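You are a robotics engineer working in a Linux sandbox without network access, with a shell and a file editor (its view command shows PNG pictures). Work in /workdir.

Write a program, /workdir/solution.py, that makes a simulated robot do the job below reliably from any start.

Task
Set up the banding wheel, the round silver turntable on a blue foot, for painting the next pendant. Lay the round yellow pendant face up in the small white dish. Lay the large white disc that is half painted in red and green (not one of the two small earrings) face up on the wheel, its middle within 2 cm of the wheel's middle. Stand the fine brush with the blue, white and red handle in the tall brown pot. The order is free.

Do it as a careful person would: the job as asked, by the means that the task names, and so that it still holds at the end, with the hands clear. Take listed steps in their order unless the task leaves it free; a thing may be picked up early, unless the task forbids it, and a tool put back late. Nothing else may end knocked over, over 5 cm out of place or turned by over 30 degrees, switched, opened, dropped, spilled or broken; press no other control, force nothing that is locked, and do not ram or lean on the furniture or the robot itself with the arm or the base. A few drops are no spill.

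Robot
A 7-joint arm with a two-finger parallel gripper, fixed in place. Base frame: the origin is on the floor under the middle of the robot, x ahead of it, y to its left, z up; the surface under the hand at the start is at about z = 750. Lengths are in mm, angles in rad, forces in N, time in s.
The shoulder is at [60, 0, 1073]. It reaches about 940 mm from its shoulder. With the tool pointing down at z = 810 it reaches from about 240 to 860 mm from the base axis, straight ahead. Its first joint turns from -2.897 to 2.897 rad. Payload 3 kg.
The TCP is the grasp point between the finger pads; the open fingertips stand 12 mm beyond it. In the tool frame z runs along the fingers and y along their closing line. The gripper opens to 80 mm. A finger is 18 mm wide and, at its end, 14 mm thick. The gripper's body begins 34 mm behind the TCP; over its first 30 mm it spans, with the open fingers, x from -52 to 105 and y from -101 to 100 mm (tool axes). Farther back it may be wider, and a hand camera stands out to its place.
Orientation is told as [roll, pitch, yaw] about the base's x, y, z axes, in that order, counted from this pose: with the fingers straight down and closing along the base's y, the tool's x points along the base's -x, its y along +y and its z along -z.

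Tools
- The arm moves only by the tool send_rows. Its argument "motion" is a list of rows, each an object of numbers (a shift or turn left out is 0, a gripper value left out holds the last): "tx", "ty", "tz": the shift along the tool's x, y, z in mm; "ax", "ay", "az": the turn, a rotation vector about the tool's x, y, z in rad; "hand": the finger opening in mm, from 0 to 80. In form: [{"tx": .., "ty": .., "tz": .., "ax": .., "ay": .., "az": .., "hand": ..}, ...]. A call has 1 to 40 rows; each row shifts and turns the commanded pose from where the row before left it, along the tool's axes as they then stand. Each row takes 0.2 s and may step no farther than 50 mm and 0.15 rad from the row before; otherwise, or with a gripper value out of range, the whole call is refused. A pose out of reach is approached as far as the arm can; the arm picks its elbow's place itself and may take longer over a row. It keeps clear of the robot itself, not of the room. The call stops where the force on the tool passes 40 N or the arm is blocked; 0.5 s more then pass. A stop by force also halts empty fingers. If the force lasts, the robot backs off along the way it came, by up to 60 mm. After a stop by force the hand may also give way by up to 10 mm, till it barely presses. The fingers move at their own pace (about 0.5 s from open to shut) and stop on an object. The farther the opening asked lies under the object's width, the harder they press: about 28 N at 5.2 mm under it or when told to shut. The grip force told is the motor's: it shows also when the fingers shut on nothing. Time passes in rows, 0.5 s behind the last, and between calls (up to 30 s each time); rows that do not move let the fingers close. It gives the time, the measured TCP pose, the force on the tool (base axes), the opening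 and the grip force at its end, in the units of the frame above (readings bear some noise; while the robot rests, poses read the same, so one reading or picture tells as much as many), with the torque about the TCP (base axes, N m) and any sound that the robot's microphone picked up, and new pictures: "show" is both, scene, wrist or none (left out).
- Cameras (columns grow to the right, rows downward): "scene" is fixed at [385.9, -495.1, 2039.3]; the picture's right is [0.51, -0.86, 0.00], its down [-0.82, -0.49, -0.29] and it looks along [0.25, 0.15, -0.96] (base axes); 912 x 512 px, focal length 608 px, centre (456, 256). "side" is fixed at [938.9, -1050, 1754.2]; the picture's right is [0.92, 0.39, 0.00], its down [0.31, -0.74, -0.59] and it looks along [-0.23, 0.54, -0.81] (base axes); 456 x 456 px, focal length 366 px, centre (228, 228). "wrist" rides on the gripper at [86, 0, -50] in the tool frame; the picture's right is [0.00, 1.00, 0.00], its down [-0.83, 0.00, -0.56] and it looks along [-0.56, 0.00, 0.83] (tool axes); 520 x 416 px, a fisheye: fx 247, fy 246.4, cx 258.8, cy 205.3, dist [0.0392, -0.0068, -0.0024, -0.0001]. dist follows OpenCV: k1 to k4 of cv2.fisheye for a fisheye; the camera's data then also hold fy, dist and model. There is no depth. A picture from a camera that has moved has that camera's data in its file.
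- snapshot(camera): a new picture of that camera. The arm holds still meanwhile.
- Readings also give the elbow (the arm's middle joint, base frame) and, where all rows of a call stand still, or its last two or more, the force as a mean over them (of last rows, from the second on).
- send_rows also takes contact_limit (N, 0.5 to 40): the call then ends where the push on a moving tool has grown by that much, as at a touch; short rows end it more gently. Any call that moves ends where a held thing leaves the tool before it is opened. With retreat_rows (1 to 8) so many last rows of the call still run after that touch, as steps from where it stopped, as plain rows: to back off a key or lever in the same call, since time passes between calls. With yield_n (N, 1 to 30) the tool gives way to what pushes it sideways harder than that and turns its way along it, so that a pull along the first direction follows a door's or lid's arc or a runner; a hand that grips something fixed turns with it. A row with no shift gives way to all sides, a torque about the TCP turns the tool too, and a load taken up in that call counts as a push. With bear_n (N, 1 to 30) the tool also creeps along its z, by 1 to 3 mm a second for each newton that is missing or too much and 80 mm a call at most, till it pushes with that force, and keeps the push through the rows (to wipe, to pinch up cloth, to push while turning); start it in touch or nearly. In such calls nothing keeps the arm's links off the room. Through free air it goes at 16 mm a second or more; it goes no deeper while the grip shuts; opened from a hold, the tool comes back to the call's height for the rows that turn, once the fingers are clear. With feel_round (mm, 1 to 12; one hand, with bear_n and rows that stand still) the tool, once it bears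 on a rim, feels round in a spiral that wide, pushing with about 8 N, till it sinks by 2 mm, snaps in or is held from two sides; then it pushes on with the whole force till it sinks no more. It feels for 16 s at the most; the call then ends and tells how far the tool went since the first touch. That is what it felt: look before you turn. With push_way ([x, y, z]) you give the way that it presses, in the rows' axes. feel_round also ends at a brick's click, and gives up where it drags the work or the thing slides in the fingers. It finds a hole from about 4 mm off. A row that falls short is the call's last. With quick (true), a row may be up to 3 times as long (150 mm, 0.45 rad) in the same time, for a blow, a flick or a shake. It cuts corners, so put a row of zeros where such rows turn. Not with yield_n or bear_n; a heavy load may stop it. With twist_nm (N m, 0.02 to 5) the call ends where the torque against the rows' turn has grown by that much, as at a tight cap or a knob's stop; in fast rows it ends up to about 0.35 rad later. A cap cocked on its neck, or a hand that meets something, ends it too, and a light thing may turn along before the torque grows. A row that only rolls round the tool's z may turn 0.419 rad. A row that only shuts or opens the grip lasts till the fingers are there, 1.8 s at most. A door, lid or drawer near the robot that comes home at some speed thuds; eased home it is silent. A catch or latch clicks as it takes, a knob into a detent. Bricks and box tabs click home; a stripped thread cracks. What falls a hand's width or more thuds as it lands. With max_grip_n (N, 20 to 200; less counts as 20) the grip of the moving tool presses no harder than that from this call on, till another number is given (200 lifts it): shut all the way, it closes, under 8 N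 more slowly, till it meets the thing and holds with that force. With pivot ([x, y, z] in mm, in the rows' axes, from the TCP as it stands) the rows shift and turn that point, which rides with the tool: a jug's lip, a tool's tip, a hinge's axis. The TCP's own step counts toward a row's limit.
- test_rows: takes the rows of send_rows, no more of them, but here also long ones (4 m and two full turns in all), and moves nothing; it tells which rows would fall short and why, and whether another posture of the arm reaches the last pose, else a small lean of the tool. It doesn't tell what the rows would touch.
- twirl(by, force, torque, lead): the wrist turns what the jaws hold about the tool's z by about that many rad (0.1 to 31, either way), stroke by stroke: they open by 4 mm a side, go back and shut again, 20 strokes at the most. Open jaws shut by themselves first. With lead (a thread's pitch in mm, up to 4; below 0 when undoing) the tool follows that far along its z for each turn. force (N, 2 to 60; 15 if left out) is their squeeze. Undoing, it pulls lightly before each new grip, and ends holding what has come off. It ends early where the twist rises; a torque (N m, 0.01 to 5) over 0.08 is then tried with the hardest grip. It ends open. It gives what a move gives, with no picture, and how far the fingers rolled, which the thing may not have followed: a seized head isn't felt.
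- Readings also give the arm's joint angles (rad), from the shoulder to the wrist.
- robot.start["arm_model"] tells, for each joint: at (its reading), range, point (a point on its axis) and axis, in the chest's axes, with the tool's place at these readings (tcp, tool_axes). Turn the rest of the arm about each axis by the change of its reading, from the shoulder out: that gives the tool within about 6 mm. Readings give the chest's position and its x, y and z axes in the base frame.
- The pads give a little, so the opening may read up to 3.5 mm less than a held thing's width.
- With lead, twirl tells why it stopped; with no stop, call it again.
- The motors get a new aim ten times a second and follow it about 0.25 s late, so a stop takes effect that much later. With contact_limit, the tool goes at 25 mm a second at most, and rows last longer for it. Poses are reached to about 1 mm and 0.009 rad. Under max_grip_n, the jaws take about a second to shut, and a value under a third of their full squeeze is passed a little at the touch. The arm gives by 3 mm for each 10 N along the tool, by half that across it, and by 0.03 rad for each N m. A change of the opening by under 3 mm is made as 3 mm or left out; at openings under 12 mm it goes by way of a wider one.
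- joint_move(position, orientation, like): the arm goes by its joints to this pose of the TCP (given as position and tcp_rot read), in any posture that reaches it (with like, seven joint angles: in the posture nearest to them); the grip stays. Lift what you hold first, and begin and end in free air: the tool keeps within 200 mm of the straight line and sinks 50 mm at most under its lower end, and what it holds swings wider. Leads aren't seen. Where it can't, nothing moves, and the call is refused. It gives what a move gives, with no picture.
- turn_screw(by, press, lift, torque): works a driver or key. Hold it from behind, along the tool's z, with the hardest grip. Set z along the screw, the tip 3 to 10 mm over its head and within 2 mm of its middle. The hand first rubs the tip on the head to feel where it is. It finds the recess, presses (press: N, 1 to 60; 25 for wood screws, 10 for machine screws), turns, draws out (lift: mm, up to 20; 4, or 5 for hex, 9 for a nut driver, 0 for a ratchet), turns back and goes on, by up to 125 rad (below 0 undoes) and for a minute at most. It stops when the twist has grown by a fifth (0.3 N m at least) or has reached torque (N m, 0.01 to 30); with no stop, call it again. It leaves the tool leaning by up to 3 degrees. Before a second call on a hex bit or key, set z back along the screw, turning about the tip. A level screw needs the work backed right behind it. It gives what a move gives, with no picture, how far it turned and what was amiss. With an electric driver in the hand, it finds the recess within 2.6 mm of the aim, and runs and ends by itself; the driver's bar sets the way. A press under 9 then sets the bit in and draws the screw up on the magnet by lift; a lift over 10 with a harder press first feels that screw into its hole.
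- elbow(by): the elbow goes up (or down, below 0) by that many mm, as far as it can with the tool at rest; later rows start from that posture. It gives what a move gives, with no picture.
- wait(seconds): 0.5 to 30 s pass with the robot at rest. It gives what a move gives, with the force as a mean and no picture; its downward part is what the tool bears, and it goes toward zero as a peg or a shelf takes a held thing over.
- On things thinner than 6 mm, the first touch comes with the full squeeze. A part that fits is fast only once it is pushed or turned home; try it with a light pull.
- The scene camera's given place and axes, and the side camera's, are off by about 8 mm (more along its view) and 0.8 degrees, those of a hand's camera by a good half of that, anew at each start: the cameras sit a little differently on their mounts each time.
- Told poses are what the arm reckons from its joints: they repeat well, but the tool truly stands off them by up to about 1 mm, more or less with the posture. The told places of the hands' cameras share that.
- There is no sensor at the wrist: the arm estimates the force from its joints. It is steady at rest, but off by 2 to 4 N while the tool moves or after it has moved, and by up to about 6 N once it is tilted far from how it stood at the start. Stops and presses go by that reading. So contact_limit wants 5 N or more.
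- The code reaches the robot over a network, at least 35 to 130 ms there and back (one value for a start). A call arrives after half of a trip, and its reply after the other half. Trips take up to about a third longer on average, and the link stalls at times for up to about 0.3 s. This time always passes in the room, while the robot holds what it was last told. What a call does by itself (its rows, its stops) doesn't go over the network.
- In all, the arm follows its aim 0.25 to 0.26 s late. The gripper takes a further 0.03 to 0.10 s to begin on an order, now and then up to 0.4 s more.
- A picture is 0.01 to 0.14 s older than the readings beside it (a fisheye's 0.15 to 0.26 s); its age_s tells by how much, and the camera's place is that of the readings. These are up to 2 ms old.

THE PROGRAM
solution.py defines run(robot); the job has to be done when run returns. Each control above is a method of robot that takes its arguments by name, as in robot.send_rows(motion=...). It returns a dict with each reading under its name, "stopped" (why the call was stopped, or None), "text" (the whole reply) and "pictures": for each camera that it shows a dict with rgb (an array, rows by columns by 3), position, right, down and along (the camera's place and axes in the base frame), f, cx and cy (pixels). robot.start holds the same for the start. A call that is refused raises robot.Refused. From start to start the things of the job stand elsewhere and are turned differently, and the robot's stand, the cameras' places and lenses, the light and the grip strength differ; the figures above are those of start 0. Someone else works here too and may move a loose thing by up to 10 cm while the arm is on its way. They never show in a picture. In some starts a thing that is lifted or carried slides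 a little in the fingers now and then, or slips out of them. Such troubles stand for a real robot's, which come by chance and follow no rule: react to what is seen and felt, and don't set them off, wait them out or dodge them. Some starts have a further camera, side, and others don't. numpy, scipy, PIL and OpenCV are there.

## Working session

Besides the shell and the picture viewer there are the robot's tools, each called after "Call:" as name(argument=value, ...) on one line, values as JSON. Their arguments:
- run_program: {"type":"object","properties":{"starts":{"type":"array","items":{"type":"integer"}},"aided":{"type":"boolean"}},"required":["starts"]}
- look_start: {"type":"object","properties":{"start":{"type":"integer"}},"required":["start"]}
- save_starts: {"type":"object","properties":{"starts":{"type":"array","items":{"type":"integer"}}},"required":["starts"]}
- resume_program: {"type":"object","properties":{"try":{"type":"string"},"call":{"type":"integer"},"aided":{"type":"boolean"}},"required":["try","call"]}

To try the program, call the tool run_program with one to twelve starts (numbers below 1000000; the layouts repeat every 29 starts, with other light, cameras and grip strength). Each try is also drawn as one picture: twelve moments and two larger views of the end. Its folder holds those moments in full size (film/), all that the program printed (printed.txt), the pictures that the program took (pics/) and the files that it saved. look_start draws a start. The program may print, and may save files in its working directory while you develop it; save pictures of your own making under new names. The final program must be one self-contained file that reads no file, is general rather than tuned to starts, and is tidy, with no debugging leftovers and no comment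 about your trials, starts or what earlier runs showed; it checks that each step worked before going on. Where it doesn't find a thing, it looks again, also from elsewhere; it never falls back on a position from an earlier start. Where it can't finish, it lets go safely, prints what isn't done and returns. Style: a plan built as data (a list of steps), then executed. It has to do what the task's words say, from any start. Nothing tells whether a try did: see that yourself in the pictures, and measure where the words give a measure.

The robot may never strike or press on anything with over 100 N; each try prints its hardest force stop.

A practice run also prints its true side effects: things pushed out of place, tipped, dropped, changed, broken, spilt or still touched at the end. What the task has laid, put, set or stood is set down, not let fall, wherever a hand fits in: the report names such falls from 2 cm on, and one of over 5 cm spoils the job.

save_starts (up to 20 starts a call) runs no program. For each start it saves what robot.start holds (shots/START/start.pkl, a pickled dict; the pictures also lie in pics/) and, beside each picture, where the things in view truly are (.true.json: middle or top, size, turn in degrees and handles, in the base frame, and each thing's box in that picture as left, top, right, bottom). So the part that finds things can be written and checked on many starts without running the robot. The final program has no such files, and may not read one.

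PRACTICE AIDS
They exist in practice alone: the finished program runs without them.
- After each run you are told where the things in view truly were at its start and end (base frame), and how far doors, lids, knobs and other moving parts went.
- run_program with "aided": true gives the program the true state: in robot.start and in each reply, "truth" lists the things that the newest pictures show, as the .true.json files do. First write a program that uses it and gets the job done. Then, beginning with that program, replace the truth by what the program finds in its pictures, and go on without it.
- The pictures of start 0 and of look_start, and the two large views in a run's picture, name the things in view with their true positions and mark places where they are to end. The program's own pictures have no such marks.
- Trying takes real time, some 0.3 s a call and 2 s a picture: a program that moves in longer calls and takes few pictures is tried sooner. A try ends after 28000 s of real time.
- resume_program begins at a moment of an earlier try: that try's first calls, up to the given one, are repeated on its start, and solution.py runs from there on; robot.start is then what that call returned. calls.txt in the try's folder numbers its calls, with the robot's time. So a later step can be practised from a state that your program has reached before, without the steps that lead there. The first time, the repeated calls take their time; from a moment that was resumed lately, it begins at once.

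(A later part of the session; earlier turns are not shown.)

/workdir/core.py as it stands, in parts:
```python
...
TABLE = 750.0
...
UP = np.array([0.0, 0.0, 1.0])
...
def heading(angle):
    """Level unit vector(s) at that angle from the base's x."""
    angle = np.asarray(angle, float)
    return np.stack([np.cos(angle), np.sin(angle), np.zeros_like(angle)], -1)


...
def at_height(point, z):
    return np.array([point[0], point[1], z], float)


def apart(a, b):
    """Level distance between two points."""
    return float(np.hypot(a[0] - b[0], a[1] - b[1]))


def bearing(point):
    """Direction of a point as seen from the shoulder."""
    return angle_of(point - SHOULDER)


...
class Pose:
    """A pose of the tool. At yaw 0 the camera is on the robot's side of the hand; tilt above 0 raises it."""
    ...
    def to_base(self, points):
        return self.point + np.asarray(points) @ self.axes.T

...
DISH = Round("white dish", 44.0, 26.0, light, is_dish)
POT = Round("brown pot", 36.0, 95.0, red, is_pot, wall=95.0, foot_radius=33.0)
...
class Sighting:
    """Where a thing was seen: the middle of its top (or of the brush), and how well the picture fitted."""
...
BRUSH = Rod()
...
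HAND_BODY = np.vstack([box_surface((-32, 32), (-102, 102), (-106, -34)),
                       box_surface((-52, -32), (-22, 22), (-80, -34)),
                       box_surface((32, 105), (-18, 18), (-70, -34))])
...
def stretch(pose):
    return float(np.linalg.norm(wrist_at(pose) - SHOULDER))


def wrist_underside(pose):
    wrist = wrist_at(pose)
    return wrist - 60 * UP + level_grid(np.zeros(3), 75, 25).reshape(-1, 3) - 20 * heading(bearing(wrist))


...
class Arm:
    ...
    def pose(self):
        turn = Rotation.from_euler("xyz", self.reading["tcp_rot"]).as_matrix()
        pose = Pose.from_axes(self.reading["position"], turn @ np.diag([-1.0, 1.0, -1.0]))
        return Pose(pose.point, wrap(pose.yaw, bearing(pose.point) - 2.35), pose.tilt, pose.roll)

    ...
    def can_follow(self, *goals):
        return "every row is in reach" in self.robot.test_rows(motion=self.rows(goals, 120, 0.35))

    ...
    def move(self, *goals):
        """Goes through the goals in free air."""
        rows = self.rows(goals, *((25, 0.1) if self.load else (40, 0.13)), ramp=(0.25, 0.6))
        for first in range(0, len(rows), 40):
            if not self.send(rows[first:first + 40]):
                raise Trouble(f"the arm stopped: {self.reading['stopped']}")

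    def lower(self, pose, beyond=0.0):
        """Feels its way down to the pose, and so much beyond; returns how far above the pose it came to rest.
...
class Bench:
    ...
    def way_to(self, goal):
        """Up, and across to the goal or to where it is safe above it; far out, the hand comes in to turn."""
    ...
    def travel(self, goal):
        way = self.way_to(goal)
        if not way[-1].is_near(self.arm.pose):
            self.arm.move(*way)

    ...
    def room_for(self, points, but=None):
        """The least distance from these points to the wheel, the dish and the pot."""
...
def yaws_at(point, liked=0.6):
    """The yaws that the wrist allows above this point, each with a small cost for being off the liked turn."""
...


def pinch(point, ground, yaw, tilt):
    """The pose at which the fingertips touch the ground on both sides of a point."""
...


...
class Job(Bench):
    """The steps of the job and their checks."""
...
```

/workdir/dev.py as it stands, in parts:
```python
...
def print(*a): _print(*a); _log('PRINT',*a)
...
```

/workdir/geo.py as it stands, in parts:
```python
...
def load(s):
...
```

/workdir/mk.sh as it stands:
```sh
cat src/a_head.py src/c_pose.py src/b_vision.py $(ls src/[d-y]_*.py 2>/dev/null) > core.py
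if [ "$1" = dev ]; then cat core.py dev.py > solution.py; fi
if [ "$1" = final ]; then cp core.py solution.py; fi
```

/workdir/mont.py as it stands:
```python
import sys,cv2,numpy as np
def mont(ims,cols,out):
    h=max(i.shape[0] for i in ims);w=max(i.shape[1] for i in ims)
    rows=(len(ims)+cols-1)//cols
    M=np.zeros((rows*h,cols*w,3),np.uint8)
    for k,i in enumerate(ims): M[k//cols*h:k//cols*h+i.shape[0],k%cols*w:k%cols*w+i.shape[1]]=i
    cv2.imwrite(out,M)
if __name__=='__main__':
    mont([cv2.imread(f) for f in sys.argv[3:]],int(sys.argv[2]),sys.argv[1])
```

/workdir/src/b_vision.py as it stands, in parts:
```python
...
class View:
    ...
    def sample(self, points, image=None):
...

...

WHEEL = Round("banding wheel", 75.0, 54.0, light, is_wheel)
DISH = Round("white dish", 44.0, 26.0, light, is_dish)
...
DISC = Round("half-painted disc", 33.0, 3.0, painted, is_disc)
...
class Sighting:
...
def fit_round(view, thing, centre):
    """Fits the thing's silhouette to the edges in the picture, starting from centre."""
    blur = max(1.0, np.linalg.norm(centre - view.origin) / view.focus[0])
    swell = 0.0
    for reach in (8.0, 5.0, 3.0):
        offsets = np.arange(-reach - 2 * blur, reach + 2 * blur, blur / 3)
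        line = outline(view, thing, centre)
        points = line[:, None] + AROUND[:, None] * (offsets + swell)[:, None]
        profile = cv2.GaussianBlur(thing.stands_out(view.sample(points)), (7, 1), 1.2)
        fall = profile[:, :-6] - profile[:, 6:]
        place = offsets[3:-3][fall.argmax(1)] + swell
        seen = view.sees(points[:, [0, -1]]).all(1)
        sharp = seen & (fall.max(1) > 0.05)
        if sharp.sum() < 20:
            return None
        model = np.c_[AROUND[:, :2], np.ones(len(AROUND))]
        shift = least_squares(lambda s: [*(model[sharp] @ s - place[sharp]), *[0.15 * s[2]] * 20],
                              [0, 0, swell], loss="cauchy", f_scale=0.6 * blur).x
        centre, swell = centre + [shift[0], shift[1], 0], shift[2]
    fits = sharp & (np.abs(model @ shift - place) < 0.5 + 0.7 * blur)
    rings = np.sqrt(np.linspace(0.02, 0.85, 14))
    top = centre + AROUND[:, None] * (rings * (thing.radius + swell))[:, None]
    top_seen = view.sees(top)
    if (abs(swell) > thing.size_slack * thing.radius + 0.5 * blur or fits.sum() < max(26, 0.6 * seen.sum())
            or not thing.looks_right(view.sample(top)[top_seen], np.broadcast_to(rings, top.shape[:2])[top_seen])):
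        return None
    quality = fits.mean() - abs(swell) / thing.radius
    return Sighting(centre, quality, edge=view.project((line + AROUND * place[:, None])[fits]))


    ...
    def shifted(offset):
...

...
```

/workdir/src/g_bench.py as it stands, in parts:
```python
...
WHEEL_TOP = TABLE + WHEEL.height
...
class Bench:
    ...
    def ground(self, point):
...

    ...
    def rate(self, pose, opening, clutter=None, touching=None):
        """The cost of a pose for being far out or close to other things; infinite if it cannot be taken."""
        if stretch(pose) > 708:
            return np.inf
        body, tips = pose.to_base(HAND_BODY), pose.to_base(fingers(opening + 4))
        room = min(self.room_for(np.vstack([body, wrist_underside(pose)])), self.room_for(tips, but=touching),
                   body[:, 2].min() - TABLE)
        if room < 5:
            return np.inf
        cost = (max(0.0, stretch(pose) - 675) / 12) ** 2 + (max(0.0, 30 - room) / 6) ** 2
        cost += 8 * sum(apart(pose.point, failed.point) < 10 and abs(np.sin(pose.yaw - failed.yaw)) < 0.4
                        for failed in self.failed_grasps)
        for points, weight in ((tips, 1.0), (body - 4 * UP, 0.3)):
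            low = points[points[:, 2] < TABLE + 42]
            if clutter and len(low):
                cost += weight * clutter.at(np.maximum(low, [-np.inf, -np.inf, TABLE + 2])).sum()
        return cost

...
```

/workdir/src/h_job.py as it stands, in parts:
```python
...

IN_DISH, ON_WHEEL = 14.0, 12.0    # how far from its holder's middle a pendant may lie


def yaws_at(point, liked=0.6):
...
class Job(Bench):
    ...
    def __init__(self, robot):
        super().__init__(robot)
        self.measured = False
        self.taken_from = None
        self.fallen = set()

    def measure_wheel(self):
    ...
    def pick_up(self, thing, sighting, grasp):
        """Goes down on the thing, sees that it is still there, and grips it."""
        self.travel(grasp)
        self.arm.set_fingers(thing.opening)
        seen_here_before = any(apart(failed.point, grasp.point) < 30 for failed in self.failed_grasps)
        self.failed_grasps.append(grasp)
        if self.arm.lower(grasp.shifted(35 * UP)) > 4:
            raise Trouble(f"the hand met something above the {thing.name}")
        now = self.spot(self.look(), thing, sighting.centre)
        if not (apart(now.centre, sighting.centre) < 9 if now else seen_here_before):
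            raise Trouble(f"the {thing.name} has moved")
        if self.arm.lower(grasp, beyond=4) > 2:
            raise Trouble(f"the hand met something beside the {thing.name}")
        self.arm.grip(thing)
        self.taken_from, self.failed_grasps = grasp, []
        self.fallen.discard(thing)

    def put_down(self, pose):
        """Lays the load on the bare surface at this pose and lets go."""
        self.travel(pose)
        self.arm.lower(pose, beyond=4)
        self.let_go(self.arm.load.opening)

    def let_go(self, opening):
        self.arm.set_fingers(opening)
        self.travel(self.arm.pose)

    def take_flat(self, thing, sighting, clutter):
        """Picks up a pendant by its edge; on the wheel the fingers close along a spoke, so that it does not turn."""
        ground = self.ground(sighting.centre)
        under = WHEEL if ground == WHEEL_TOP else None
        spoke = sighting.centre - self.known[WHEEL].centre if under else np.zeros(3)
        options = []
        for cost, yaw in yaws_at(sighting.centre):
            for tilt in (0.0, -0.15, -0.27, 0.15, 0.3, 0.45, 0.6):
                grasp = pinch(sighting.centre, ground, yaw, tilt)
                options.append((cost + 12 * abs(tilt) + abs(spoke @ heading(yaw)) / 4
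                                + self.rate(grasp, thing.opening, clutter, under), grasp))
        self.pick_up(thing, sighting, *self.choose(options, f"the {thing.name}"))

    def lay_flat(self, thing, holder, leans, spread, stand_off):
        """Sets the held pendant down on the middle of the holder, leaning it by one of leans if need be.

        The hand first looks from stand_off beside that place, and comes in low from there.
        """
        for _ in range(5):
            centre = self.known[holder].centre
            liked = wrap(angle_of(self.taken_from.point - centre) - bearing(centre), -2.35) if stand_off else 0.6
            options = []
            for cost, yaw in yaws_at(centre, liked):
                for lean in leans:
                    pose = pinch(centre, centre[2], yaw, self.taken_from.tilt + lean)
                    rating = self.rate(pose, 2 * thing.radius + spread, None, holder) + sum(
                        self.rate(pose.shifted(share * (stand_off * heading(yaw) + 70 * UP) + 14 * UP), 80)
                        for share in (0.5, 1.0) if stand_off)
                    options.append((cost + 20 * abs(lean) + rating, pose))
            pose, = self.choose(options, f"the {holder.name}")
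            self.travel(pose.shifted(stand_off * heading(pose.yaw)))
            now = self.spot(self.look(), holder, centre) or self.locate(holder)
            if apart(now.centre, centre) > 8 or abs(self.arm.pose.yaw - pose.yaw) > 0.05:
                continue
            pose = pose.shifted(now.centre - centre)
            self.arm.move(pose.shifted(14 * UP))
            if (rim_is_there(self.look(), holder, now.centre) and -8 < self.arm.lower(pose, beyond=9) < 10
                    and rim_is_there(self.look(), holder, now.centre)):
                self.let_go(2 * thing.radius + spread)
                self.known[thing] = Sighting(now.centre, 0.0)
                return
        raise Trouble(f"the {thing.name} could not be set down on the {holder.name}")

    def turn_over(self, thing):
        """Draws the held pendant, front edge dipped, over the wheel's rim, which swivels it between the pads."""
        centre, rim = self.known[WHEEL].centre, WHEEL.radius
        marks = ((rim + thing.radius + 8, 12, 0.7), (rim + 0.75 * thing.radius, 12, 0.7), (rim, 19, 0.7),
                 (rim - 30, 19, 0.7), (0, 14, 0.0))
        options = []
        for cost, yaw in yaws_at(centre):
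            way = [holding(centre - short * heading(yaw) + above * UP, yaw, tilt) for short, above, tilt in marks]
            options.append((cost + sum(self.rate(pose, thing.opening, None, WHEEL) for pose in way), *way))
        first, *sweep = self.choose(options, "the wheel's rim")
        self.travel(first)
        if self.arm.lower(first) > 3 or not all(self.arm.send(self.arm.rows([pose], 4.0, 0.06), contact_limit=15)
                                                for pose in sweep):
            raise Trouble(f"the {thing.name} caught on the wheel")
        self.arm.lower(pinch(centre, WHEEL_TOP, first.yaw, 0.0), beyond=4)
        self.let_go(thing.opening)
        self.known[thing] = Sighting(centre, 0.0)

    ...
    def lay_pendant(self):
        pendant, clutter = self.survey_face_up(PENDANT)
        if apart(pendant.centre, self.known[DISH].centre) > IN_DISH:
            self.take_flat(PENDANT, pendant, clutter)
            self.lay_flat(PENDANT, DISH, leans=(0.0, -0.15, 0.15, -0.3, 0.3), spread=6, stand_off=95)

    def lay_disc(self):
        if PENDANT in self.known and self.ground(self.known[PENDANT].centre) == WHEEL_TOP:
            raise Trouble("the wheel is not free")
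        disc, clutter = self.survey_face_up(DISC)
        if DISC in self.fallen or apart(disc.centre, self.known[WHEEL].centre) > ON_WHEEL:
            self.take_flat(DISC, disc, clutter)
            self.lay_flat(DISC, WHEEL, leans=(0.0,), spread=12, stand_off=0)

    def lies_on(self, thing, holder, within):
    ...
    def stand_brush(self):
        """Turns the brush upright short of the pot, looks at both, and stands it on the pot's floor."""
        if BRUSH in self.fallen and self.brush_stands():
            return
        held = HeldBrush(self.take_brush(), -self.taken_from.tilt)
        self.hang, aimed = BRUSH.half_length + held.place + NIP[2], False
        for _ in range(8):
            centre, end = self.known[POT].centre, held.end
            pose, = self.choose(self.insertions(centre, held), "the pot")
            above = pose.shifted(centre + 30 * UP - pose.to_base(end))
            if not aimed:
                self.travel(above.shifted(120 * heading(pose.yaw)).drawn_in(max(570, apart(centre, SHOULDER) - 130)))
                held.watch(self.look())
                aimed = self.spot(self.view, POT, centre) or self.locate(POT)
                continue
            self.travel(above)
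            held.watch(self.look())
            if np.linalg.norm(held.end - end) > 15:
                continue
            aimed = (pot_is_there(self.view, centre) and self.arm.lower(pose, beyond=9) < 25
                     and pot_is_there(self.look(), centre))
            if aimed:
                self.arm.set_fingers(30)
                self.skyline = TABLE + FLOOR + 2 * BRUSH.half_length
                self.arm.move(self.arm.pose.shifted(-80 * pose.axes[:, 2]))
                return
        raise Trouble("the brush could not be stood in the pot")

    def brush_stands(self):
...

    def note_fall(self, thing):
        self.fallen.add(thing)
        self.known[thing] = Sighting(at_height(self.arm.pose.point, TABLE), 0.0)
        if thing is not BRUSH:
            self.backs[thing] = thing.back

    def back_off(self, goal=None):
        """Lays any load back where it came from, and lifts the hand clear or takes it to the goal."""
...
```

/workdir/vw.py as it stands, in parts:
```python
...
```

```bash
cd /workdir && for s in 107 106; do echo == $s; tac runs/032_start$s/log.txt | sed -n '/spot fine brush/,$p' | grep -v "fine brush" | tac | grep -B4 -A42 "half-painted disc left" | grep -v "^LOOK\|spot banding" | cut -c1-150 | tail -34; done
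```

```text
== 107
  t 106.5 13 guard [675.3 243.1 762.8] [34. -0.] w 80.0 0.0 F [-2.6, -0.4, -1.5] stopped in row 12: touch   q3 0.194
  t 108.4 3  [675.3 243.1 762.8] [34. -0.] w 64.5 40.9 F [-2.3, -0.2, -1.7]   q3 0.194
CHOOSE the banding wheel cost 0.0 rank 0 [333. 628. 816.] [34.  0.] stretch 599 
  t 115.6 33  [335.  624.7 878.7] [34. -0.] w 0.0 14.1 F [0.6, -1.6, -1.8] stopped in row 33: the held thing left the tool; the command  q3 0.49
PRINT Again (lay the half-painted disc on the wheel): the half-painted disc left the fingers
  t 116.9 1  [334.8 624.9 878.3] [34. -0.] w 79.8 0.0 F [1.1, -0.1, -1.4]   q3 0.49
  t 118.9 7  [326.4 604.2 896. ] [0. 0.] w 79.8 0.1 F [0.0, 1.2, -0.7]   q3 0.405
 spot half-painted disc (array([323.2, 626.9, 807. ]), 0.92)
 spot half-painted disc (array([323.2, 626.9, 807. ]), 0.92)
CHOOSE the half-painted disc cost 0.0 rank 0 [323. 627. 816.] [34.  0.] stretch 594 
  t 122.8 8  [323.7 627.3 876.8] [34.  0.] w 79.8 0.2 F [0.7, -0.2, -1.6]   q3 0.489
  t 124.6 6 guard [322.6 627.2 851.7] [34.  0.] w 79.8 0.1 F [-0.6, 0.3, -1.3]   q3 0.475
 spot half-painted disc (array([323.1, 627.1, 807. ]), 0.97)
  t 129.0 13 guard [322.6 626.8 816.4] [34.  0.] w 79.8 0.0 F [-0.8, 1.3, 0.6] stopped in row 13: touch   q3 0.447
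  t 130.7 3  [323.1 626.3 816.5] [34. -0.] w 64.5 40.7 F [0.0, 2.1, -0.2]   q3 0.45
CHOOSE the banding wheel cost 0.0 rank 0 [333. 629. 816.] [34.  0.] stretch 600 
  t 133.4 10  [333.2 629.8 877. ] [35.  0.] w 64.5 40.9 F [-0.1, 0.4, -1.9]   q3 0.485
  t 136.0 5  [333.2 628.2 830. ] [35.  0.] w 64.5 40.6 F [1.0, -0.8, -0.2]   q3 0.452
 rim_is_there 1.0
  t 139.6 13 guard [332.9 629.7 816.3] [34.  0.] w 64.5 40.8 F [-0.1, 0.0, 0.3] stopped in row 10: touch   q3 0.44
 rim_is_there 1.0
  t 141.5 1  [333.5 628.6 816.4] [34.  0.] w 78.5 0.0 F [-0.8, 0.0, -0.2]   q3 0.44
  t 144.1 10  [333.8 628.6 876.7] [34.  0.] w 78.5 0.1 F [-1.4, 1.3, -2.1]   q3 0.48
  t 146.1 7  [331.7 625.4 904. ] [0. 0.] w 78.5 0.1 F [0.5, 0.8, -1.6]   q3 0.396
 spot half-painted disc (array([333.9, 628.8, 807. ]), 0.94)
  t 152.0 19  [789.8 159.6 895.3] [0. 0.] w 78.5 0.0 F [1.2, -1.4, -1.6]   q3 0.061
  t 156.5 13  [795.2 147.6 895.6] [-75.  -0.] w 78.5 0.0 F [0.8, 1.3, -0.9]   q3 -0.171
  t 163.1 24  [795.9 146.9 895.2] [80.  0.] w 78.5 0.1 F [-1.0, 0.4, 0.8]   q3 0.293
CHOOSE the brush cost 1.8 rank 0 [772. 167. 764.] [-31. -11.] stretch 622 (0.0, 52, -0.2, False)
  t 168.7 18  [772.4 166.1 878.6] [-31. -11.] w 78.5 0.1 F [-1.8, -1.5, -0.4]   q3 -0.124
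  t 169.9 1  [772.3 166.3 878.6] [-31. -11.] w 17.0 0.1 F [-2.2, -1.2, -0.1]   q3 -0.124
  t 173.7 16 guard [771.8 167.  798.7] [-31. -12.] w 17.0 0.2 F [-1.0, 1.2, -0.5]   q3 -0.124
== 106
 spot half-painted disc (array([369.1, 593.7, 807. ]), 0.9)
  t 155.9 13 guard [369.7 594.5 816. ] [ 9. -0.] w 79.8 0.0 F [0.0, 1.3, 1.4] stopped in row 13: touch   q3 0.398
  t 157.5 3  [369.2 594.7 816.3] [ 9. -0.] w 64.7 24.4 F [-0.1, 1.4, 0.2]   q3 0.401
CHOOSE the banding wheel cost 0.0 rank 0 [368. 594. 816.] [34.  0.] stretch 584 
  t 160.3 12  [368.5 593.2 876.6] [28. -0.] w 0.0 16.9 F [-0.6, 1.2, -0.3] stopped in row 10: the held thing left the tool; the command  q3 0.497
PRINT Again (lay the half-painted disc on the wheel): the half-painted disc left the fingers
  t 161.4 1  [368.1 593.5 876.7] [28. -0.] w 80.0 0.0 F [-0.6, 1.3, -0.2]   q3 0.497
  t 163.4 7  [358.6 574.2 895.5] [-0. -0.] w 80.0 0.1 F [0.6, 0.8, -0.3]   q3 0.431
 spot half-painted disc (array([361.2, 600.9, 807. ]), 0.88)
 spot half-painted disc (array([361.2, 600.9, 807. ]), 0.9)
CHOOSE the half-painted disc cost 0.3 rank 0 [361. 601. 816.] [-17.   0.] stretch 586 
  t 166.7 5  [361.  600.7 876.2] [-17.   0.] w 80.0 0.0 F [-0.7, 0.9, 1.1]   q3 0.363
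  t 168.2 5 guard [361.4 600.6 852.4] [-17.   0.] w 80.0 0.0 F [-0.5, 1.6, 1.1]   q3 0.351
 spot half-painted disc (array([361.3, 601.6, 807. ]), 0.9)
  t 173.0 14 guard [361.5 602.1 816. ] [-17.  -0.] w 80.0 0.0 F [-1.4, 1.1, 2.5] stopped in row 14: touch   q3 0.325
  t 174.3 3  [361.2 600.8 816.1] [-17.  -0.] w 64.7 24.0 F [-1.3, 1.9, 1.5]   q3 0.325
CHOOSE the banding wheel cost 0.0 rank 0 [368. 595. 816.] [34.  0.] stretch 584 
  t 178.4 17  [367.5 595.1 876.6] [34.  0.] w 64.7 24.6 F [-0.1, 1.1, 1.6]   q3 0.51
 spot white dish (array([488.9, 510.7, 776. ]), 0.68)
  t 180.9 5  [368.5 594.9 830.5] [35.  0.] w 64.7 23.9 F [0.9, 0.3, 0.3]   q3 0.478
 spot white dish (array([487.8, 510.5, 776. ]), 0.47)
 rim_is_there 1.0
  t 184.4 13 guard [367.6 594.7 816.1] [34. -0.] w 64.7 23.7 F [-0.2, 1.4, 0.4] stopped in row 10: touch   q3 0.463
 spot white dish (array([487.9, 510.9, 776. ]), 0.41)
 rim_is_there 1.0
  t 186.2 1  [367.5 593.7 816.2] [34. -0.] w 77.7 0.0 F [0.1, 1.7, -0.3]   q3 0.464
  t 188.8 10  [367.5 593.4 877.1] [34. -0.] w 77.7 0.1 F [-0.1, 1.1, -1.8]   q3 0.511
  t 189.6 1  [367.5 593.4 877.1] [34. -0.] w 77.7 0.0 F [0.0, 1.1, -1.7]   q3 0.511
  t 191.6 7  [365.6 592.  904. ] [0. 0.] w 77.7 0.1 F [-0.9, 0.3, -2.1]   q3 0.419
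 spot half-painted disc (array([368.3, 593.1, 807. ]), 0.91)
  t 193.6 1  [365.7 592.1 904.1] [0. 0.] w 77.7 0.0 F [-1.0, 0.3, -2.1]   q3 0.421
  t 198.2 19  [804.1  89.  892.4] [ 0. -0.] w 77.7 0.1 F [-1.6, 2.0, -0.3]   q3 0.068
  t 202.6 13  [802.4 110.6 894.7] [-74.  -0.] w 77.7 0.1 F [0.1, 0.5, 0.3]   q3 -0.155
  t 209.0 24  [802.6 110.7 895.2] [80. -0.] w 77.7 0.1 F [-0.8, 1.2, -0.1]   q3 0.307
```

```bash
cd /workdir && head -30 runs/032_start110/log.txt | cut -c1-150; python3 vw.py 032_start110 0 1 2 3 4 5
```

```text
  t 3.3 12  [644.8 218.9 903.5] [0. 0.] w 80.1 0.1 F [0.8, -0.1, 0.8]   q3 -0.028
LOOK 0
 spot banding wheel (array([638.6, 207.3, 804. ]), 0.91)
  t 7.6 13  [635.  206.1 949.3] [-74.  -0.] w 80.1 0.1 F [-0.6, 0.4, -2.3]   q3 -0.229
LOOK 1
  t 13.9 24  [632.9 205.8 894.7] [80.  0.] w 80.1 0.0 F [-0.4, 1.2, 0.2]   q3 0.152
LOOK 2
PRINT Again (measure the wheel): the wheel's edge does not show
  t 18.4 14  [625.3 198.8 904.7] [ 0. -0.] w 80.1 0.1 F [1.1, 1.4, 0.3]   q3 -0.056
LOOK 3
 spot banding wheel (array([640.1, 209. , 804. ]), 0.91)
  t 22.7 13  [634.9 207.6 948.9] [-75.  -0.] w 80.1 0.1 F [1.3, -1.4, -0.5]   q3 -0.236
LOOK 4
  t 29.1 24  [635.3 207.8 894.6] [81. -0.] w 80.1 0.0 F [1.0, 2.1, -0.7]   q3 0.159
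LOOK 5
PRINT Again (measure the wheel): the wheel's edge does not show
  t 33.6 14  [625.1 197.9 903.2] [ 0. -0.] w 80.1 0.1 F [0.6, 0.6, 0.2]   q3 -0.056
LOOK 6
 spot banding wheel (array([640., 209., 804.]), 0.91)
  t 37.8 13  [636.1 207.9 950. ] [-75.  -0.] w 80.1 0.0 F [0.4, -2.0, 0.4]   q3 -0.276
LOOK 7
  t 44.2 24  [633.4 206.2 894.9] [80.  0.] w 80.1 0.1 F [-0.1, -1.4, 0.0]   q3 0.152
LOOK 8
 fit_mount [array([ 8.8000e-02,  4.9190e+00,  1.1125e+01, -3.0000e-03,  1.0000e-02,
        7.0000e-03]), array([629.064, 209.704, 804.   ]), np.float64(0.242)]
  t 49.9 19  [ 718.3 -211.1  895. ] [0. 0.] w 80.1 0.0 F [-0.3, 0.9, -0.8]   q3 -0.314
LOOK 9
 spot white dish (array([ 713.4, -219.6,  776. ]), 1.0)
  t 53.0 6  [ 601.1 -210.6  944.9] [-0.  0.] w 80.1 0.1 F [0.2, -0.5, -0.3]   q3 -0.436
LOOK 10
```

View /workdir/v/a.png

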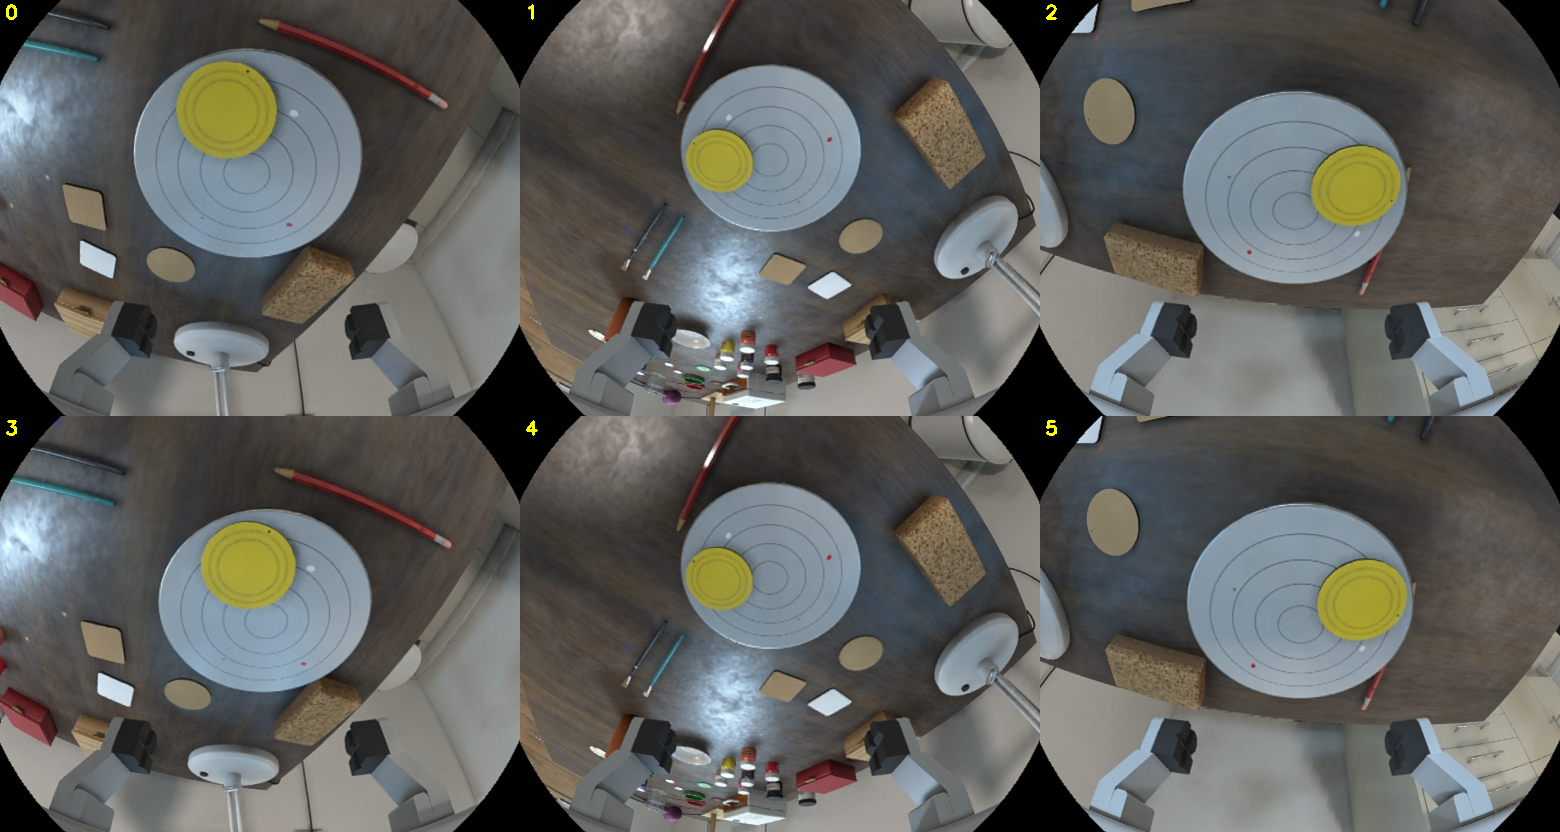

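```bash
cd /workdir && grep -h "CHOOSE the half" runs/011_start17/log.txt; grep -A12 "spot half" runs/032_start104/log.txt | head -14 | cut -c1-140; cat > t19.py <<'E'
from vw import *
class R: 
    start=dict(pickle.load(open('shots/17/start.pkl','rb')))
j=Job(R); j.known[POT]=Sighting(np.array([619.,287,845]),1); j.known[DISH]=Sighting(np.array([575.,432,776]),1)
c=np.array([899.,236,753])
for tilt in (0,-.15,-.27,-.35,.15,.3,.45,.6,.75):
    o=[(round(stretch(pinch(c,750,y,tilt))),round(y-bearing(c),2),round(float(pinch(c,750,y,tilt).to_base(HAND_BODY)[:,2].min()-750))) for _,y in yaws_at(c)]
    print(tilt,min(o))
E
python3 t19.py; python3 - <<'E'
import pickle,numpy as np,json,glob
for s in range(29):
    f=glob.glob(f'/workdir/shots/{s}/pics/*scene.true.json')
    T=json.load(open(f[0])); T=T if isinstance(T,list) else T.get('things',T)
    d={t['name']:round(float(np.hypot(t['centre'][0]-60,t['centre'][1]))) for t in T if 'centre' in t}
    print(s,[d.get(k) for k in('half-painted pendant','mixing dish','brush pot','fine paint brush')],end='; ')
E
python3 vw.py 032_start104 11 12 13
```

```text
CHOOSE the half-painted disc cost 24.7 rank 0 [899. 237. 765.] [180.  34.] stretch 707 
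 spot half-painted disc (array([898.8, 236.8, 753. ]), 0.99)
 spot half-painted disc (array([898.8, 236.8, 753. ]), 0.99)
  t 66.9 13  [782.3 203.4 894.9] [-75.  -0.] w 79.7 0.1 F [2.8, -0.8, 0.2]   q3 -0.244
LOOK 12
 spot half-painted disc (array([899.6, 236.7, 753. ]), 0.97)
  t 73.3 24  [782.1 203.5 894.8] [80.  0.] w 79.7 0.2 F [2.6, -0.9, -1.8]   q3 0.199
LOOK 13
 spot half-painted disc (array([899.4, 236.7, 753. ]), 0.99)
PRINT Again (lay the half-painted disc on the wheel): the hand cannot get at the half-painted disc
  t 77.8 14  [782.3 203.6 895.1] [ 0. -0.] w 79.7 0.1 F [0.1, -0.5, -0.9]   q3 -0.03
LOOK 14
 spot half-painted disc (array([898.7, 236.5, 753. ]), 0.99)
 spot half-painted disc (array([898.7, 236.5, 753. ]), 0.99)
  t 82.4 13  [782.2 203.6 895.3] [-74.   0.] w 79.7 0.1 F [0.3, 0.6, -1.4]   q3 -0.246
0 (790, np.float64(-1.8), 46)
-0.15 (767, np.float64(-0.15), 32)
-0.27 (747, np.float64(-0.15), 19)
-0.35 (734, np.float64(-0.0), 11)
0.15 (767, np.float64(3.0), 40)
0.3 (742, np.float64(3.0), 32)
0.45 (721, np.float64(3.15), 23)
0.6 (706, np.float64(3.15), 14)
0.75 (698, np.float64(3.0), 5)
0 [639, 650, 642, 743]; 1 [754, 723, 607, 842]; 2 [608, 703, 641, 746]; 3 [722, 716, 610, 772]; 4 [708, 722, 598, 773]; 5 [558, 722, 702, 746]; 6 [536, 646, 527, 713]; 7 [563, 705, 747, 746]; 8 [646, 608, 645, 743]; 9 [623, 517, 687, 776]; 10 [680, 702, 607, 773]; 11 [506, 642, 578, 743]; 12 [789, 726, 640, 815]; 13 [607, 680, 723, 746]; 14 [721, 721, 606, 773]; 15 [615, 735, 730, 842]; 16 [683, 646, 574, 783]; 17 [872, 672, 628, 802]; 18 [626, 776, 761, 842]; 19 [704, 668, 631, 802]; 20 [661, 704, 763, 772]; 21 [602, 731, 751, 772]; 22 [639, 529, 684, 743]; 23 [697, 691, 573, 743]; 24 [719, 791, 786, 842]; 25 [598, 700, 737, 772]; 26 [722, 751, 830, 823]; 27 [754, 691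, 581, 772]; 28 [539, 651, 517, 713]; 
```

View /workdir/v/a.png

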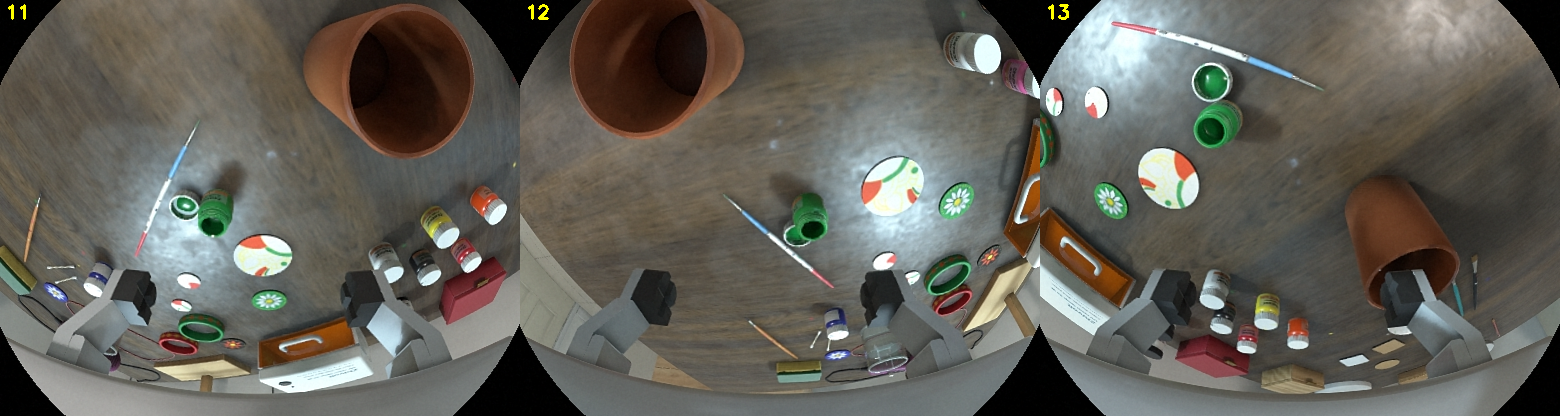

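```bash
cd /workdir && grep -n "PRINT" runs/032_start104/log.txt | head -2; grep -n "7[0-9]\.[0-9] s" runs/032_start104/calls.txt | head -5; cat > exp7.py <<'E'

def run(robot):
    job=Job(robot); arm=job.arm; job.known[POT]=Sighting(np.array([692.,247,845]),1)
    c=np.array([899.,236,753]); job.travel(Pose(np.array([620.,150,950]),bearing(c)+3.0,.5))
    for tilt in (0.45,.52,.6,.68,.75):
        out=[]
        for turn in np.arange(2.3,3.95,.15):
            p=pinch(c,750,bearing(c)+turn,tilt); ok=arm.can_follow(*job.way_to(p),p)
            out.append(f"{turn:.2f}:{stretch(p):.0f}{'Y' if ok else 'n'}/{job.room_for(wrist_underside(p)):.0f}")
        print(tilt,*out)
E
cat core.py exp7.py dev.py > solution.py
```

```text
58:PRINT Again (lay the half-painted disc on the wheel): the hand cannot get at the half-painted disc
69:PRINT Again (lay the half-painted disc on the wheel): the hand cannot get at the half-painted disc
36:36 73.3 s send_rows
37:37 74.0 s send_rows
38:38 77.8 s send_rows
39:39 78.6 s send_rows
74:74 170.4 s send_rows
```

Call:
resume_program(try="runs/032_start104", call=36)

```text
start 104: the program ran to its end; ended at 80 s after 61 calls; force stops 0; side effects: none; picture: runs/033_start104/film.png
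truly, at the start (base frame, mm): yellow pendant middle [332.0, 595.0, 805.0], turned -62.0 degrees; mixing dish middle [575.0, 432.0, 763.0], turned 140.0 degrees; half-painted pendant middle [899.0, 236.0, 751.0], turned 40.0 degrees; banding wheel top top [368.0, 594.0, 804.0], turned -45.0 degrees; fine paint brush middle [853.0, 117.0, 753.0], turned 162.0 degrees; brush pot middle [619.0, 287.0, 797.0], turned -160.0 degrees; bangle stand middle [1317.0, 200.0, 865.0], turned -45.0 degrees; flat paint brush middle [474.0, 382.0, 754.0], turned -53.0 degrees; resin brush middle [497.0, 405.0, 753.0], turned -49.0 degrees
truly, at the end (base frame, mm): yellow pendant middle [575.0, 432.0, 755.0], turned -9.0 degrees; mixing dish middle [575.0, 432.0, 763.0], turned 140.0 degrees; half-painted pendant middle [899.0, 236.0, 751.0], turned 40.0 degrees; banding wheel top top [368.0, 594.0, 804.0], turned -45.0 degrees; fine paint brush middle [853.0, 117.0, 753.0], turned 162.0 degrees; brush pot middle [692.0, 247.0, 797.0], turned -159.0 degrees; bangle stand middle [1317.0, 200.0, 865.0], turned -45.0 degrees; green paint jar middle [840.0, 175.0, 768.0], turned -53.0 degrees; green paint jar lid middle [848.0, 145.0, 755.0], turned -45.0 degrees; flat paint brush middle [474.0, 382.0, 754.0], turned -53.0 degrees; resin brush middle [497.0, 405.0, 753.0], turned -49.0 degrees; yellow paint jar lid middle [797.0, 412.0, 785.0], turned -23.0 degrees; white paint jar lid middle [861.0, 373.0, 785.0], turned -53.0 degrees; yellow paint jar middle [797.0, 412.0, 768.0], turned -23.0 degrees; white paint jar middle [861.0, 373.0, 768.0], turned -53.0 degrees; orange paint jar lid middle [750.0, 472.0, 785.0], turned -79.0 degrees
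truly, parts that move: banding wheel turns from 0 (shut) to 360 (open) degrees: -0 at the start, -0.6 to -0 on the way, -0.1 at the end
0.45 2.30:744n/27 2.45:736n/22 2.60:730n/17 2.75:726n/13 2.90:723n/10 3.05:721Y/9 3.20:721Y/8 3.35:723n/10 3.50:725n/12 3.65:729n/16 3.80:735n/21 3.95:742n/26
0.52 2.30:738n/19 2.45:730n/13 2.60:723n/8 2.75:719Y/3 2.90:715Y/0 3.05:714Y/0 3.20:714Y/0 3.35:715Y/0 3.50:718Y/2 3.65:722n/6 3.80:728n/12 3.95:736n/18
0.6 2.30:733n/10 2.45:724n/3 2.60:716Y/0 2.75:711Y/0 2.90:708Y/0 3.05:707Y/0 3.20:706Y/0 3.35:708Y/0 3.50:711Y/0 3.65:715Y/0 3.80:722n/2 3.95:731n/9
0.68 2.30:728n/1 2.45:718Y/0 2.60:711Y/0 2.75:706Y/0 2.90:703Y/0 3.05:701Y/0 3.20:701Y/0 3.35:702Y/0 3.50:705Y/0 3.65:709Y/0 3.80:716n/0 3.95:726n/7
0.75 2.30:725n/0 2.45:714Y/0 2.60:707Y/0 2.75:702Y/0 2.90:699Y/0 3.05:698Y/0 3.20:698Y/0 3.35:699Y/0 3.50:701Y/0 3.65:705Y/0 3.80:712n/0 3.95:722n/12
```

```bash
cd /workdir && cat > ed.py <<'E'
def sub(path,*pairs):
    s=open(path).read()
    for a,b in pairs:
        assert s.count(a)==1,(path,a,s.count(a))
        s=s.replace(a,b)
    open(path,'w').write(s)
E
python3 - <<'E'
from ed import sub
sub('src/b_vision.py',('light, is_wheel)','light, is_wheel, size_slack=0.17)'),
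("""            or not thing.looks_right(view.sample(top)""","""            or top_seen[:, -1].sum() < 8
            or not thing.looks_right(view.sample(top)"""))
sub('src/g_bench.py',("if stretch(pose) > 708:","if stretch(pose) > 719:"),
("""        cost = (max(0.0, stretch(pose) - 675) / 12) ** 2 + (max(0.0, 30 - room) / 6) ** 2
""","""        cost = (np.maximum([(stretch(pose) - 675) / 12, (stretch(pose) - 706) / 2, (30 - room) / 6], 0) ** 2).sum()
"""))
sub('src/h_job.py',("0.15, 0.3, 0.45, 0.6):","0.15, 0.3, 0.4, 0.48, 0.54, 0.6, 0.68):"),
("""leans, spread, stand_off):""","""leans, spread):"""),
("""        The hand first looks from stand_off beside that place, and comes in low from there.""",
"""        The hand first looks from beside that place, and comes in low from there."""),
(""", -2.35) if stand_off else 0.6""",""", -2.35)"""),
("""(stand_off * heading(yaw) + 70 * UP) + 14 * UP), 80)
                        for share in (0.5, 1.0) if stand_off)""","""(STAND_OFF * heading(yaw) + 70 * UP) + 14 * UP), 80)
                        for share in (0.5, 1.0))"""),
("pose.shifted(stand_off * heading(pose.yaw))","pose.shifted(STAND_OFF * heading(pose.yaw))"),
(", spread=6, stand_off=95)",", spread=6)"),
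("""        if DISC in self.fallen or apart(disc.centre, self.known[WHEEL].centre) > ON_WHEEL:
            self.take_flat(DISC, disc, clutter)
            self.lay_flat(DISC, WHEEL, leans=(0.0,), spread=12, stand_off=0)
""","""        to_middle = at_height(self.known[WHEEL].centre - disc.centre, 0)
        if np.linalg.norm(to_middle) < ON_WHEEL:
            return
        self.take_flat(DISC, disc, clutter)
        if self.ground(disc.centre) == WHEEL_TOP:
            self.arm.move(self.taken_from.shifted(12 * UP), self.taken_from.shifted(to_middle + 12 * UP))
            self.set_down(self.taken_from.shifted(to_middle))
            self.known[DISC] = Sighting(disc.centre + to_middle, 0.0)
        else:
            self.lay_flat(DISC, WHEEL, leans=(0.0,), spread=12)
"""),
("""    def put_down(self, pose):
        \"\"\"Lays the load on the bare surface at this pose and lets go.\"\"\"
        self.travel(pose)
        self.arm.lower(pose, beyond=4)
""","""    def put_down(self, pose):
        self.travel(pose)
        self.set_down(pose)

    def set_down(self, pose):
        \"\"\"Lowers the load onto the bare surface at this pose and lets go.\"\"\"
        self.arm.lower(pose, beyond=4)
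"""),
("""        self.arm.lower(pinch(centre, WHEEL_TOP, first.yaw, 0.0), beyond=4)
        self.let_go(thing.opening)
""","""        self.set_down(pinch(centre, WHEEL_TOP, first.yaw, 0.0))
"""),
("""a pendant may lie
""","""a pendant may lie
STAND_OFF = 95.0                  # from this far beside a holder the camera sees it past the hand's load
"""),
("        self.fallen = set()\n","        self.brush_fell = False\n"),
("        self.fallen.discard(thing)\n",""),
("""        if BRUSH in self.fallen and self.brush_stands():
            return
""","""        fell, self.brush_fell = self.brush_fell, False
        if fell and self.brush_stands():
            return
"""),
("""        self.fallen.add(thing)
        self.known[thing] = Sighting(at_height(self.arm.pose.point, TABLE), 0.0)
        if thing is not BRUSH:
""","""        self.known[thing] = Sighting(at_height(self.arm.pose.point, TABLE), 0.0)
        if thing is BRUSH:
            self.brush_fell = True
        else:
"""))
E
sh mk.sh dev
```

```text
(no output)
```

Call:
run_program(starts=[104,106,107,110], aided=true)

```text
start 104: the program ran to its end; ended at 311 s after 134 calls; force stops 0; side effects: none; picture: runs/034_start104/film.png
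truly, at the start (base frame, mm): yellow pendant middle [332.0, 595.0, 805.0], turned -62.0 degrees; mixing dish middle [575.0, 432.0, 763.0], turned 140.0 degrees; half-painted pendant middle [899.0, 236.0, 751.0], turned 40.0 degrees; banding wheel top top [368.0, 594.0, 804.0], turned -45.0 degrees; fine paint brush middle [853.0, 117.0, 753.0], turned 162.0 degrees; brush pot middle [619.0, 287.0, 797.0], turned -160.0 degrees; bangle stand middle [1317.0, 200.0, 865.0], turned -45.0 degrees; flat paint brush middle [474.0, 382.0, 754.0], turned -53.0 degrees; resin brush middle [497.0, 405.0, 753.0], turned -49.0 degrees
truly, at the end (base frame, mm): yellow pendant middle [575.0, 432.0, 755.0], turned -10.0 degrees; mixing dish middle [575.0, 432.0, 763.0], turned 140.0 degrees; half-painted pendant middle [899.0, 236.0, 751.0], turned 40.0 degrees; banding wheel top top [368.0, 594.0, 804.0], turned -46.0 degrees; fine paint brush middle [679.0, 284.0, 835.0], turned 107.0 degrees; brush pot middle [682.0, 262.0, 797.0], turned -156.0 degrees; bangle stand middle [1317.0, 200.0, 865.0], turned -45.0 degrees; flat paint brush middle [474.0, 382.0, 754.0], turned -53.0 degrees; resin brush middle [497.0, 405.0, 753.0], turned -49.0 degrees
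truly, parts that move: banding wheel turns from 0 (shut) to 360 (open) degrees: -0 at the start, -0.5 to -0 on the way, -0.5 at the end
Again (lay the half-painted disc on the wheel): the hand cannot get at the half-painted disc
Again (lay the half-painted disc on the wheel): the hand cannot get at the half-painted disc
Again (lay the half-painted disc on the wheel): the hand cannot get at the half-painted disc
Again (lay the half-painted disc on the wheel): the hand cannot get at the half-painted disc
Again (lay the half-painted disc on the wheel): the hand cannot get at the half-painted disc
Again (lay the half-painted disc on the wheel): the hand cannot get at the half-painted disc
Again (lay the half-painted disc on the wheel): the hand cannot get at the half-painted disc
Again (lay the half-painted disc on the wheel): the hand cannot get at the half-painted disc
Again (lay the half-painted disc on the wheel): the hand cannot get at the half-painted disc
Again (lay the half-painted disc on the wheel): the hand cannot get at the half-painted disc
Again (lay the half-painted disc on the wheel): the hand cannot get at the half-painted disc
Again (lay the half-painted disc on the wheel): the hand cannot get at the half-painted disc
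Not done: lay the half-painted disc on the wheel

start 106: the program ran to its end; ended at 506 s after 249 calls; force stops 0; side effects: pendant was dropped, not set down; half-painted pendant was let fall 10 cm into its place; picture: runs/034_start106/film.png
truly, at the start (base frame, mm): yellow pendant middle [382.0, 561.0, 805.0], turned -89.0 degrees; mixing dish middle [490.0, 511.0, 763.0], turned -136.0 degrees; half-painted pendant middle [643.0, 394.0, 751.0], turned -30.0 degrees; banding wheel top top [367.0, 594.0, 804.0], turned -45.0 degrees; fine paint brush middle [853.0, 118.0, 753.0], turned 162.0 degrees; brush pot middle [671.0, 157.0, 797.0], turned 38.0 degrees; bangle stand middle [1317.0, 200.0, 865.0], turned -45.0 degrees
truly, at the end (base frame, mm): yellow pendant middle [490.0, 512.0, 755.0], turned 43.0 degrees; mixing dish middle [490.0, 512.0, 763.0], turned -137.0 degrees; half-painted pendant middle [544.0, 489.0, 767.0], turned -99.0 degrees; banding wheel top top [367.0, 594.0, 804.0], turned -48.0 degrees; fine paint brush middle [676.0, 135.0, 835.0], turned -78.0 degrees; brush pot middle [671.0, 157.0, 797.0], turned 38.0 degrees; bangle stand middle [1317.0, 200.0, 865.0], turned -45.0 degrees
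truly, parts that move: banding wheel turns from 0 (shut) to 360 (open) degrees: -0 at the start, -3.6 to 0.7 on the way, -2.6 at the end
Again (lay the yellow pendant in the dish): the yellow pendant left the fingers
Again (lay the half-painted disc on the wheel): the half-painted disc left the fingers
Again (lay the half-painted disc on the wheel): the half-painted disc is nowhere to be seen
Again (lay the half-painted disc on the wheel): the half-painted disc is nowhere to be seen
Again (lay the half-painted disc on the wheel): the half-painted disc is nowhere to be seen
Again (stand the fine brush in the pot): the fine brush has moved
Not done: lay the half-painted disc on the wheel

start 107: the program ran to its end; ended at 213 s after 98 calls; force stops 0; side effects: none; picture: runs/034_start107/film.png
truly, at the start (base frame, mm): yellow pendant middle [322.0, 592.0, 805.0], turned 119.0 degrees; mixing dish middle [627.0, 416.0, 763.0], turned 117.0 degrees; half-painted pendant middle [675.0, 243.0, 751.0], turned 32.0 degrees; banding wheel top top [332.0, 629.0, 804.0], turned -45.0 degrees; fine paint brush middle [818.0, 153.0, 753.0], turned 162.0 degrees; brush pot middle [744.0, 338.0, 797.0], turned -174.0 degrees; bangle stand middle [1326.0, 250.0, 865.0], turned -48.0 degrees
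truly, at the end (base frame, mm): yellow pendant middle [627.0, 417.0, 755.0], turned 89.0 degrees; mixing dish middle [627.0, 416.0, 763.0], turned 117.0 degrees; half-painted pendant middle [333.0, 630.0, 805.0], turned -62.0 degrees; banding wheel top top [332.0, 629.0, 804.0], turned -46.0 degrees; fine paint brush middle [737.0, 359.0, 834.0], turned 107.0 degrees; brush pot middle [744.0, 338.0, 797.0], turned -174.0 degrees; bangle stand middle [1326.0, 250.0, 865.0], turned -48.0 degrees
truly, parts that move: banding wheel turns from 0 (shut) to 360 (open) degrees: -0 at the start, -0.9 to 0.5 on the way, -0.8 at the end
Again (lay the yellow pendant in the dish): the yellow pendant has moved

start 110: the program ran to its end; ended at 206 s after 97 calls; force stops 0; side effects: none; picture: runs/034_start110/film.png
truly, at the start (base frame, mm): yellow pendant middle [596.0, 186.0, 805.0], turned 81.0 degrees; mixing dish middle [715.0, -220.0, 763.0], turned 72.0 degrees; half-painted pendant middle [514.0, -529.0, 751.0], turned 153.0 degrees; banding wheel top top [630.0, 210.0, 804.0], turned -90.0 degrees; fine paint brush middle [636.0, -470.0, 753.0], turned 117.0 degrees; brush pot middle [589.0, -219.0, 797.0], turned 40.0 degrees; bangle stand middle [1030.0, -772.0, 865.0], turned 95.0 degrees; pencil middle [530.0, 270.0, 754.0], turned -86.0 degrees; banding wheel middle [630.0, 210.0, 798.0], turned to -0.0 degrees (shut 0.0, open 360.0); flat paint brush middle [555.0, -15.0, 754.0], turned -98.0 degrees; banding wheel base middle [630.0, 210.0, 768.0], turned -90.0 degrees; resin brush middle [588.0, -15.0, 753.0], turned -94.0 degrees
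truly, at the end (base frame, mm): yellow pendant middle [715.0, -220.0, 755.0], turned 1.0 degrees; mixing dish middle [715.0, -220.0, 763.0], turned 72.0 degrees; half-painted pendant middle [631.0, 209.0, 805.0], turned 85.0 degrees; banding wheel top top [630.0, 210.0, 804.0], turned -90.0 degrees; fine paint brush middle [597.0, -198.0, 835.0], turned 62.0 degrees; brush pot middle [589.0, -219.0, 797.0], turned 40.0 degrees; bangle stand middle [1030.0, -772.0, 865.0], turned 95.0 degrees; pencil middle [530.0, 270.0, 754.0], turned -86.0 degrees; banding wheel middle [630.0, 210.0, 798.0], turned to 0.4 degrees (shut 0.0, open 360.0); flat paint brush middle [555.0, -15.0, 754.0], turned -98.0 degrees; banding wheel base middle [630.0, 210.0, 768.0], turned -90.0 degrees; resin brush middle [588.0, -15.0, 753.0], turned -94.0 degrees
truly, parts that move: banding wheel turns from 0 (shut) to 360 (open) degrees: -0 at the start, -0.1 to 0.4 on the way, 0.4 at the end
```

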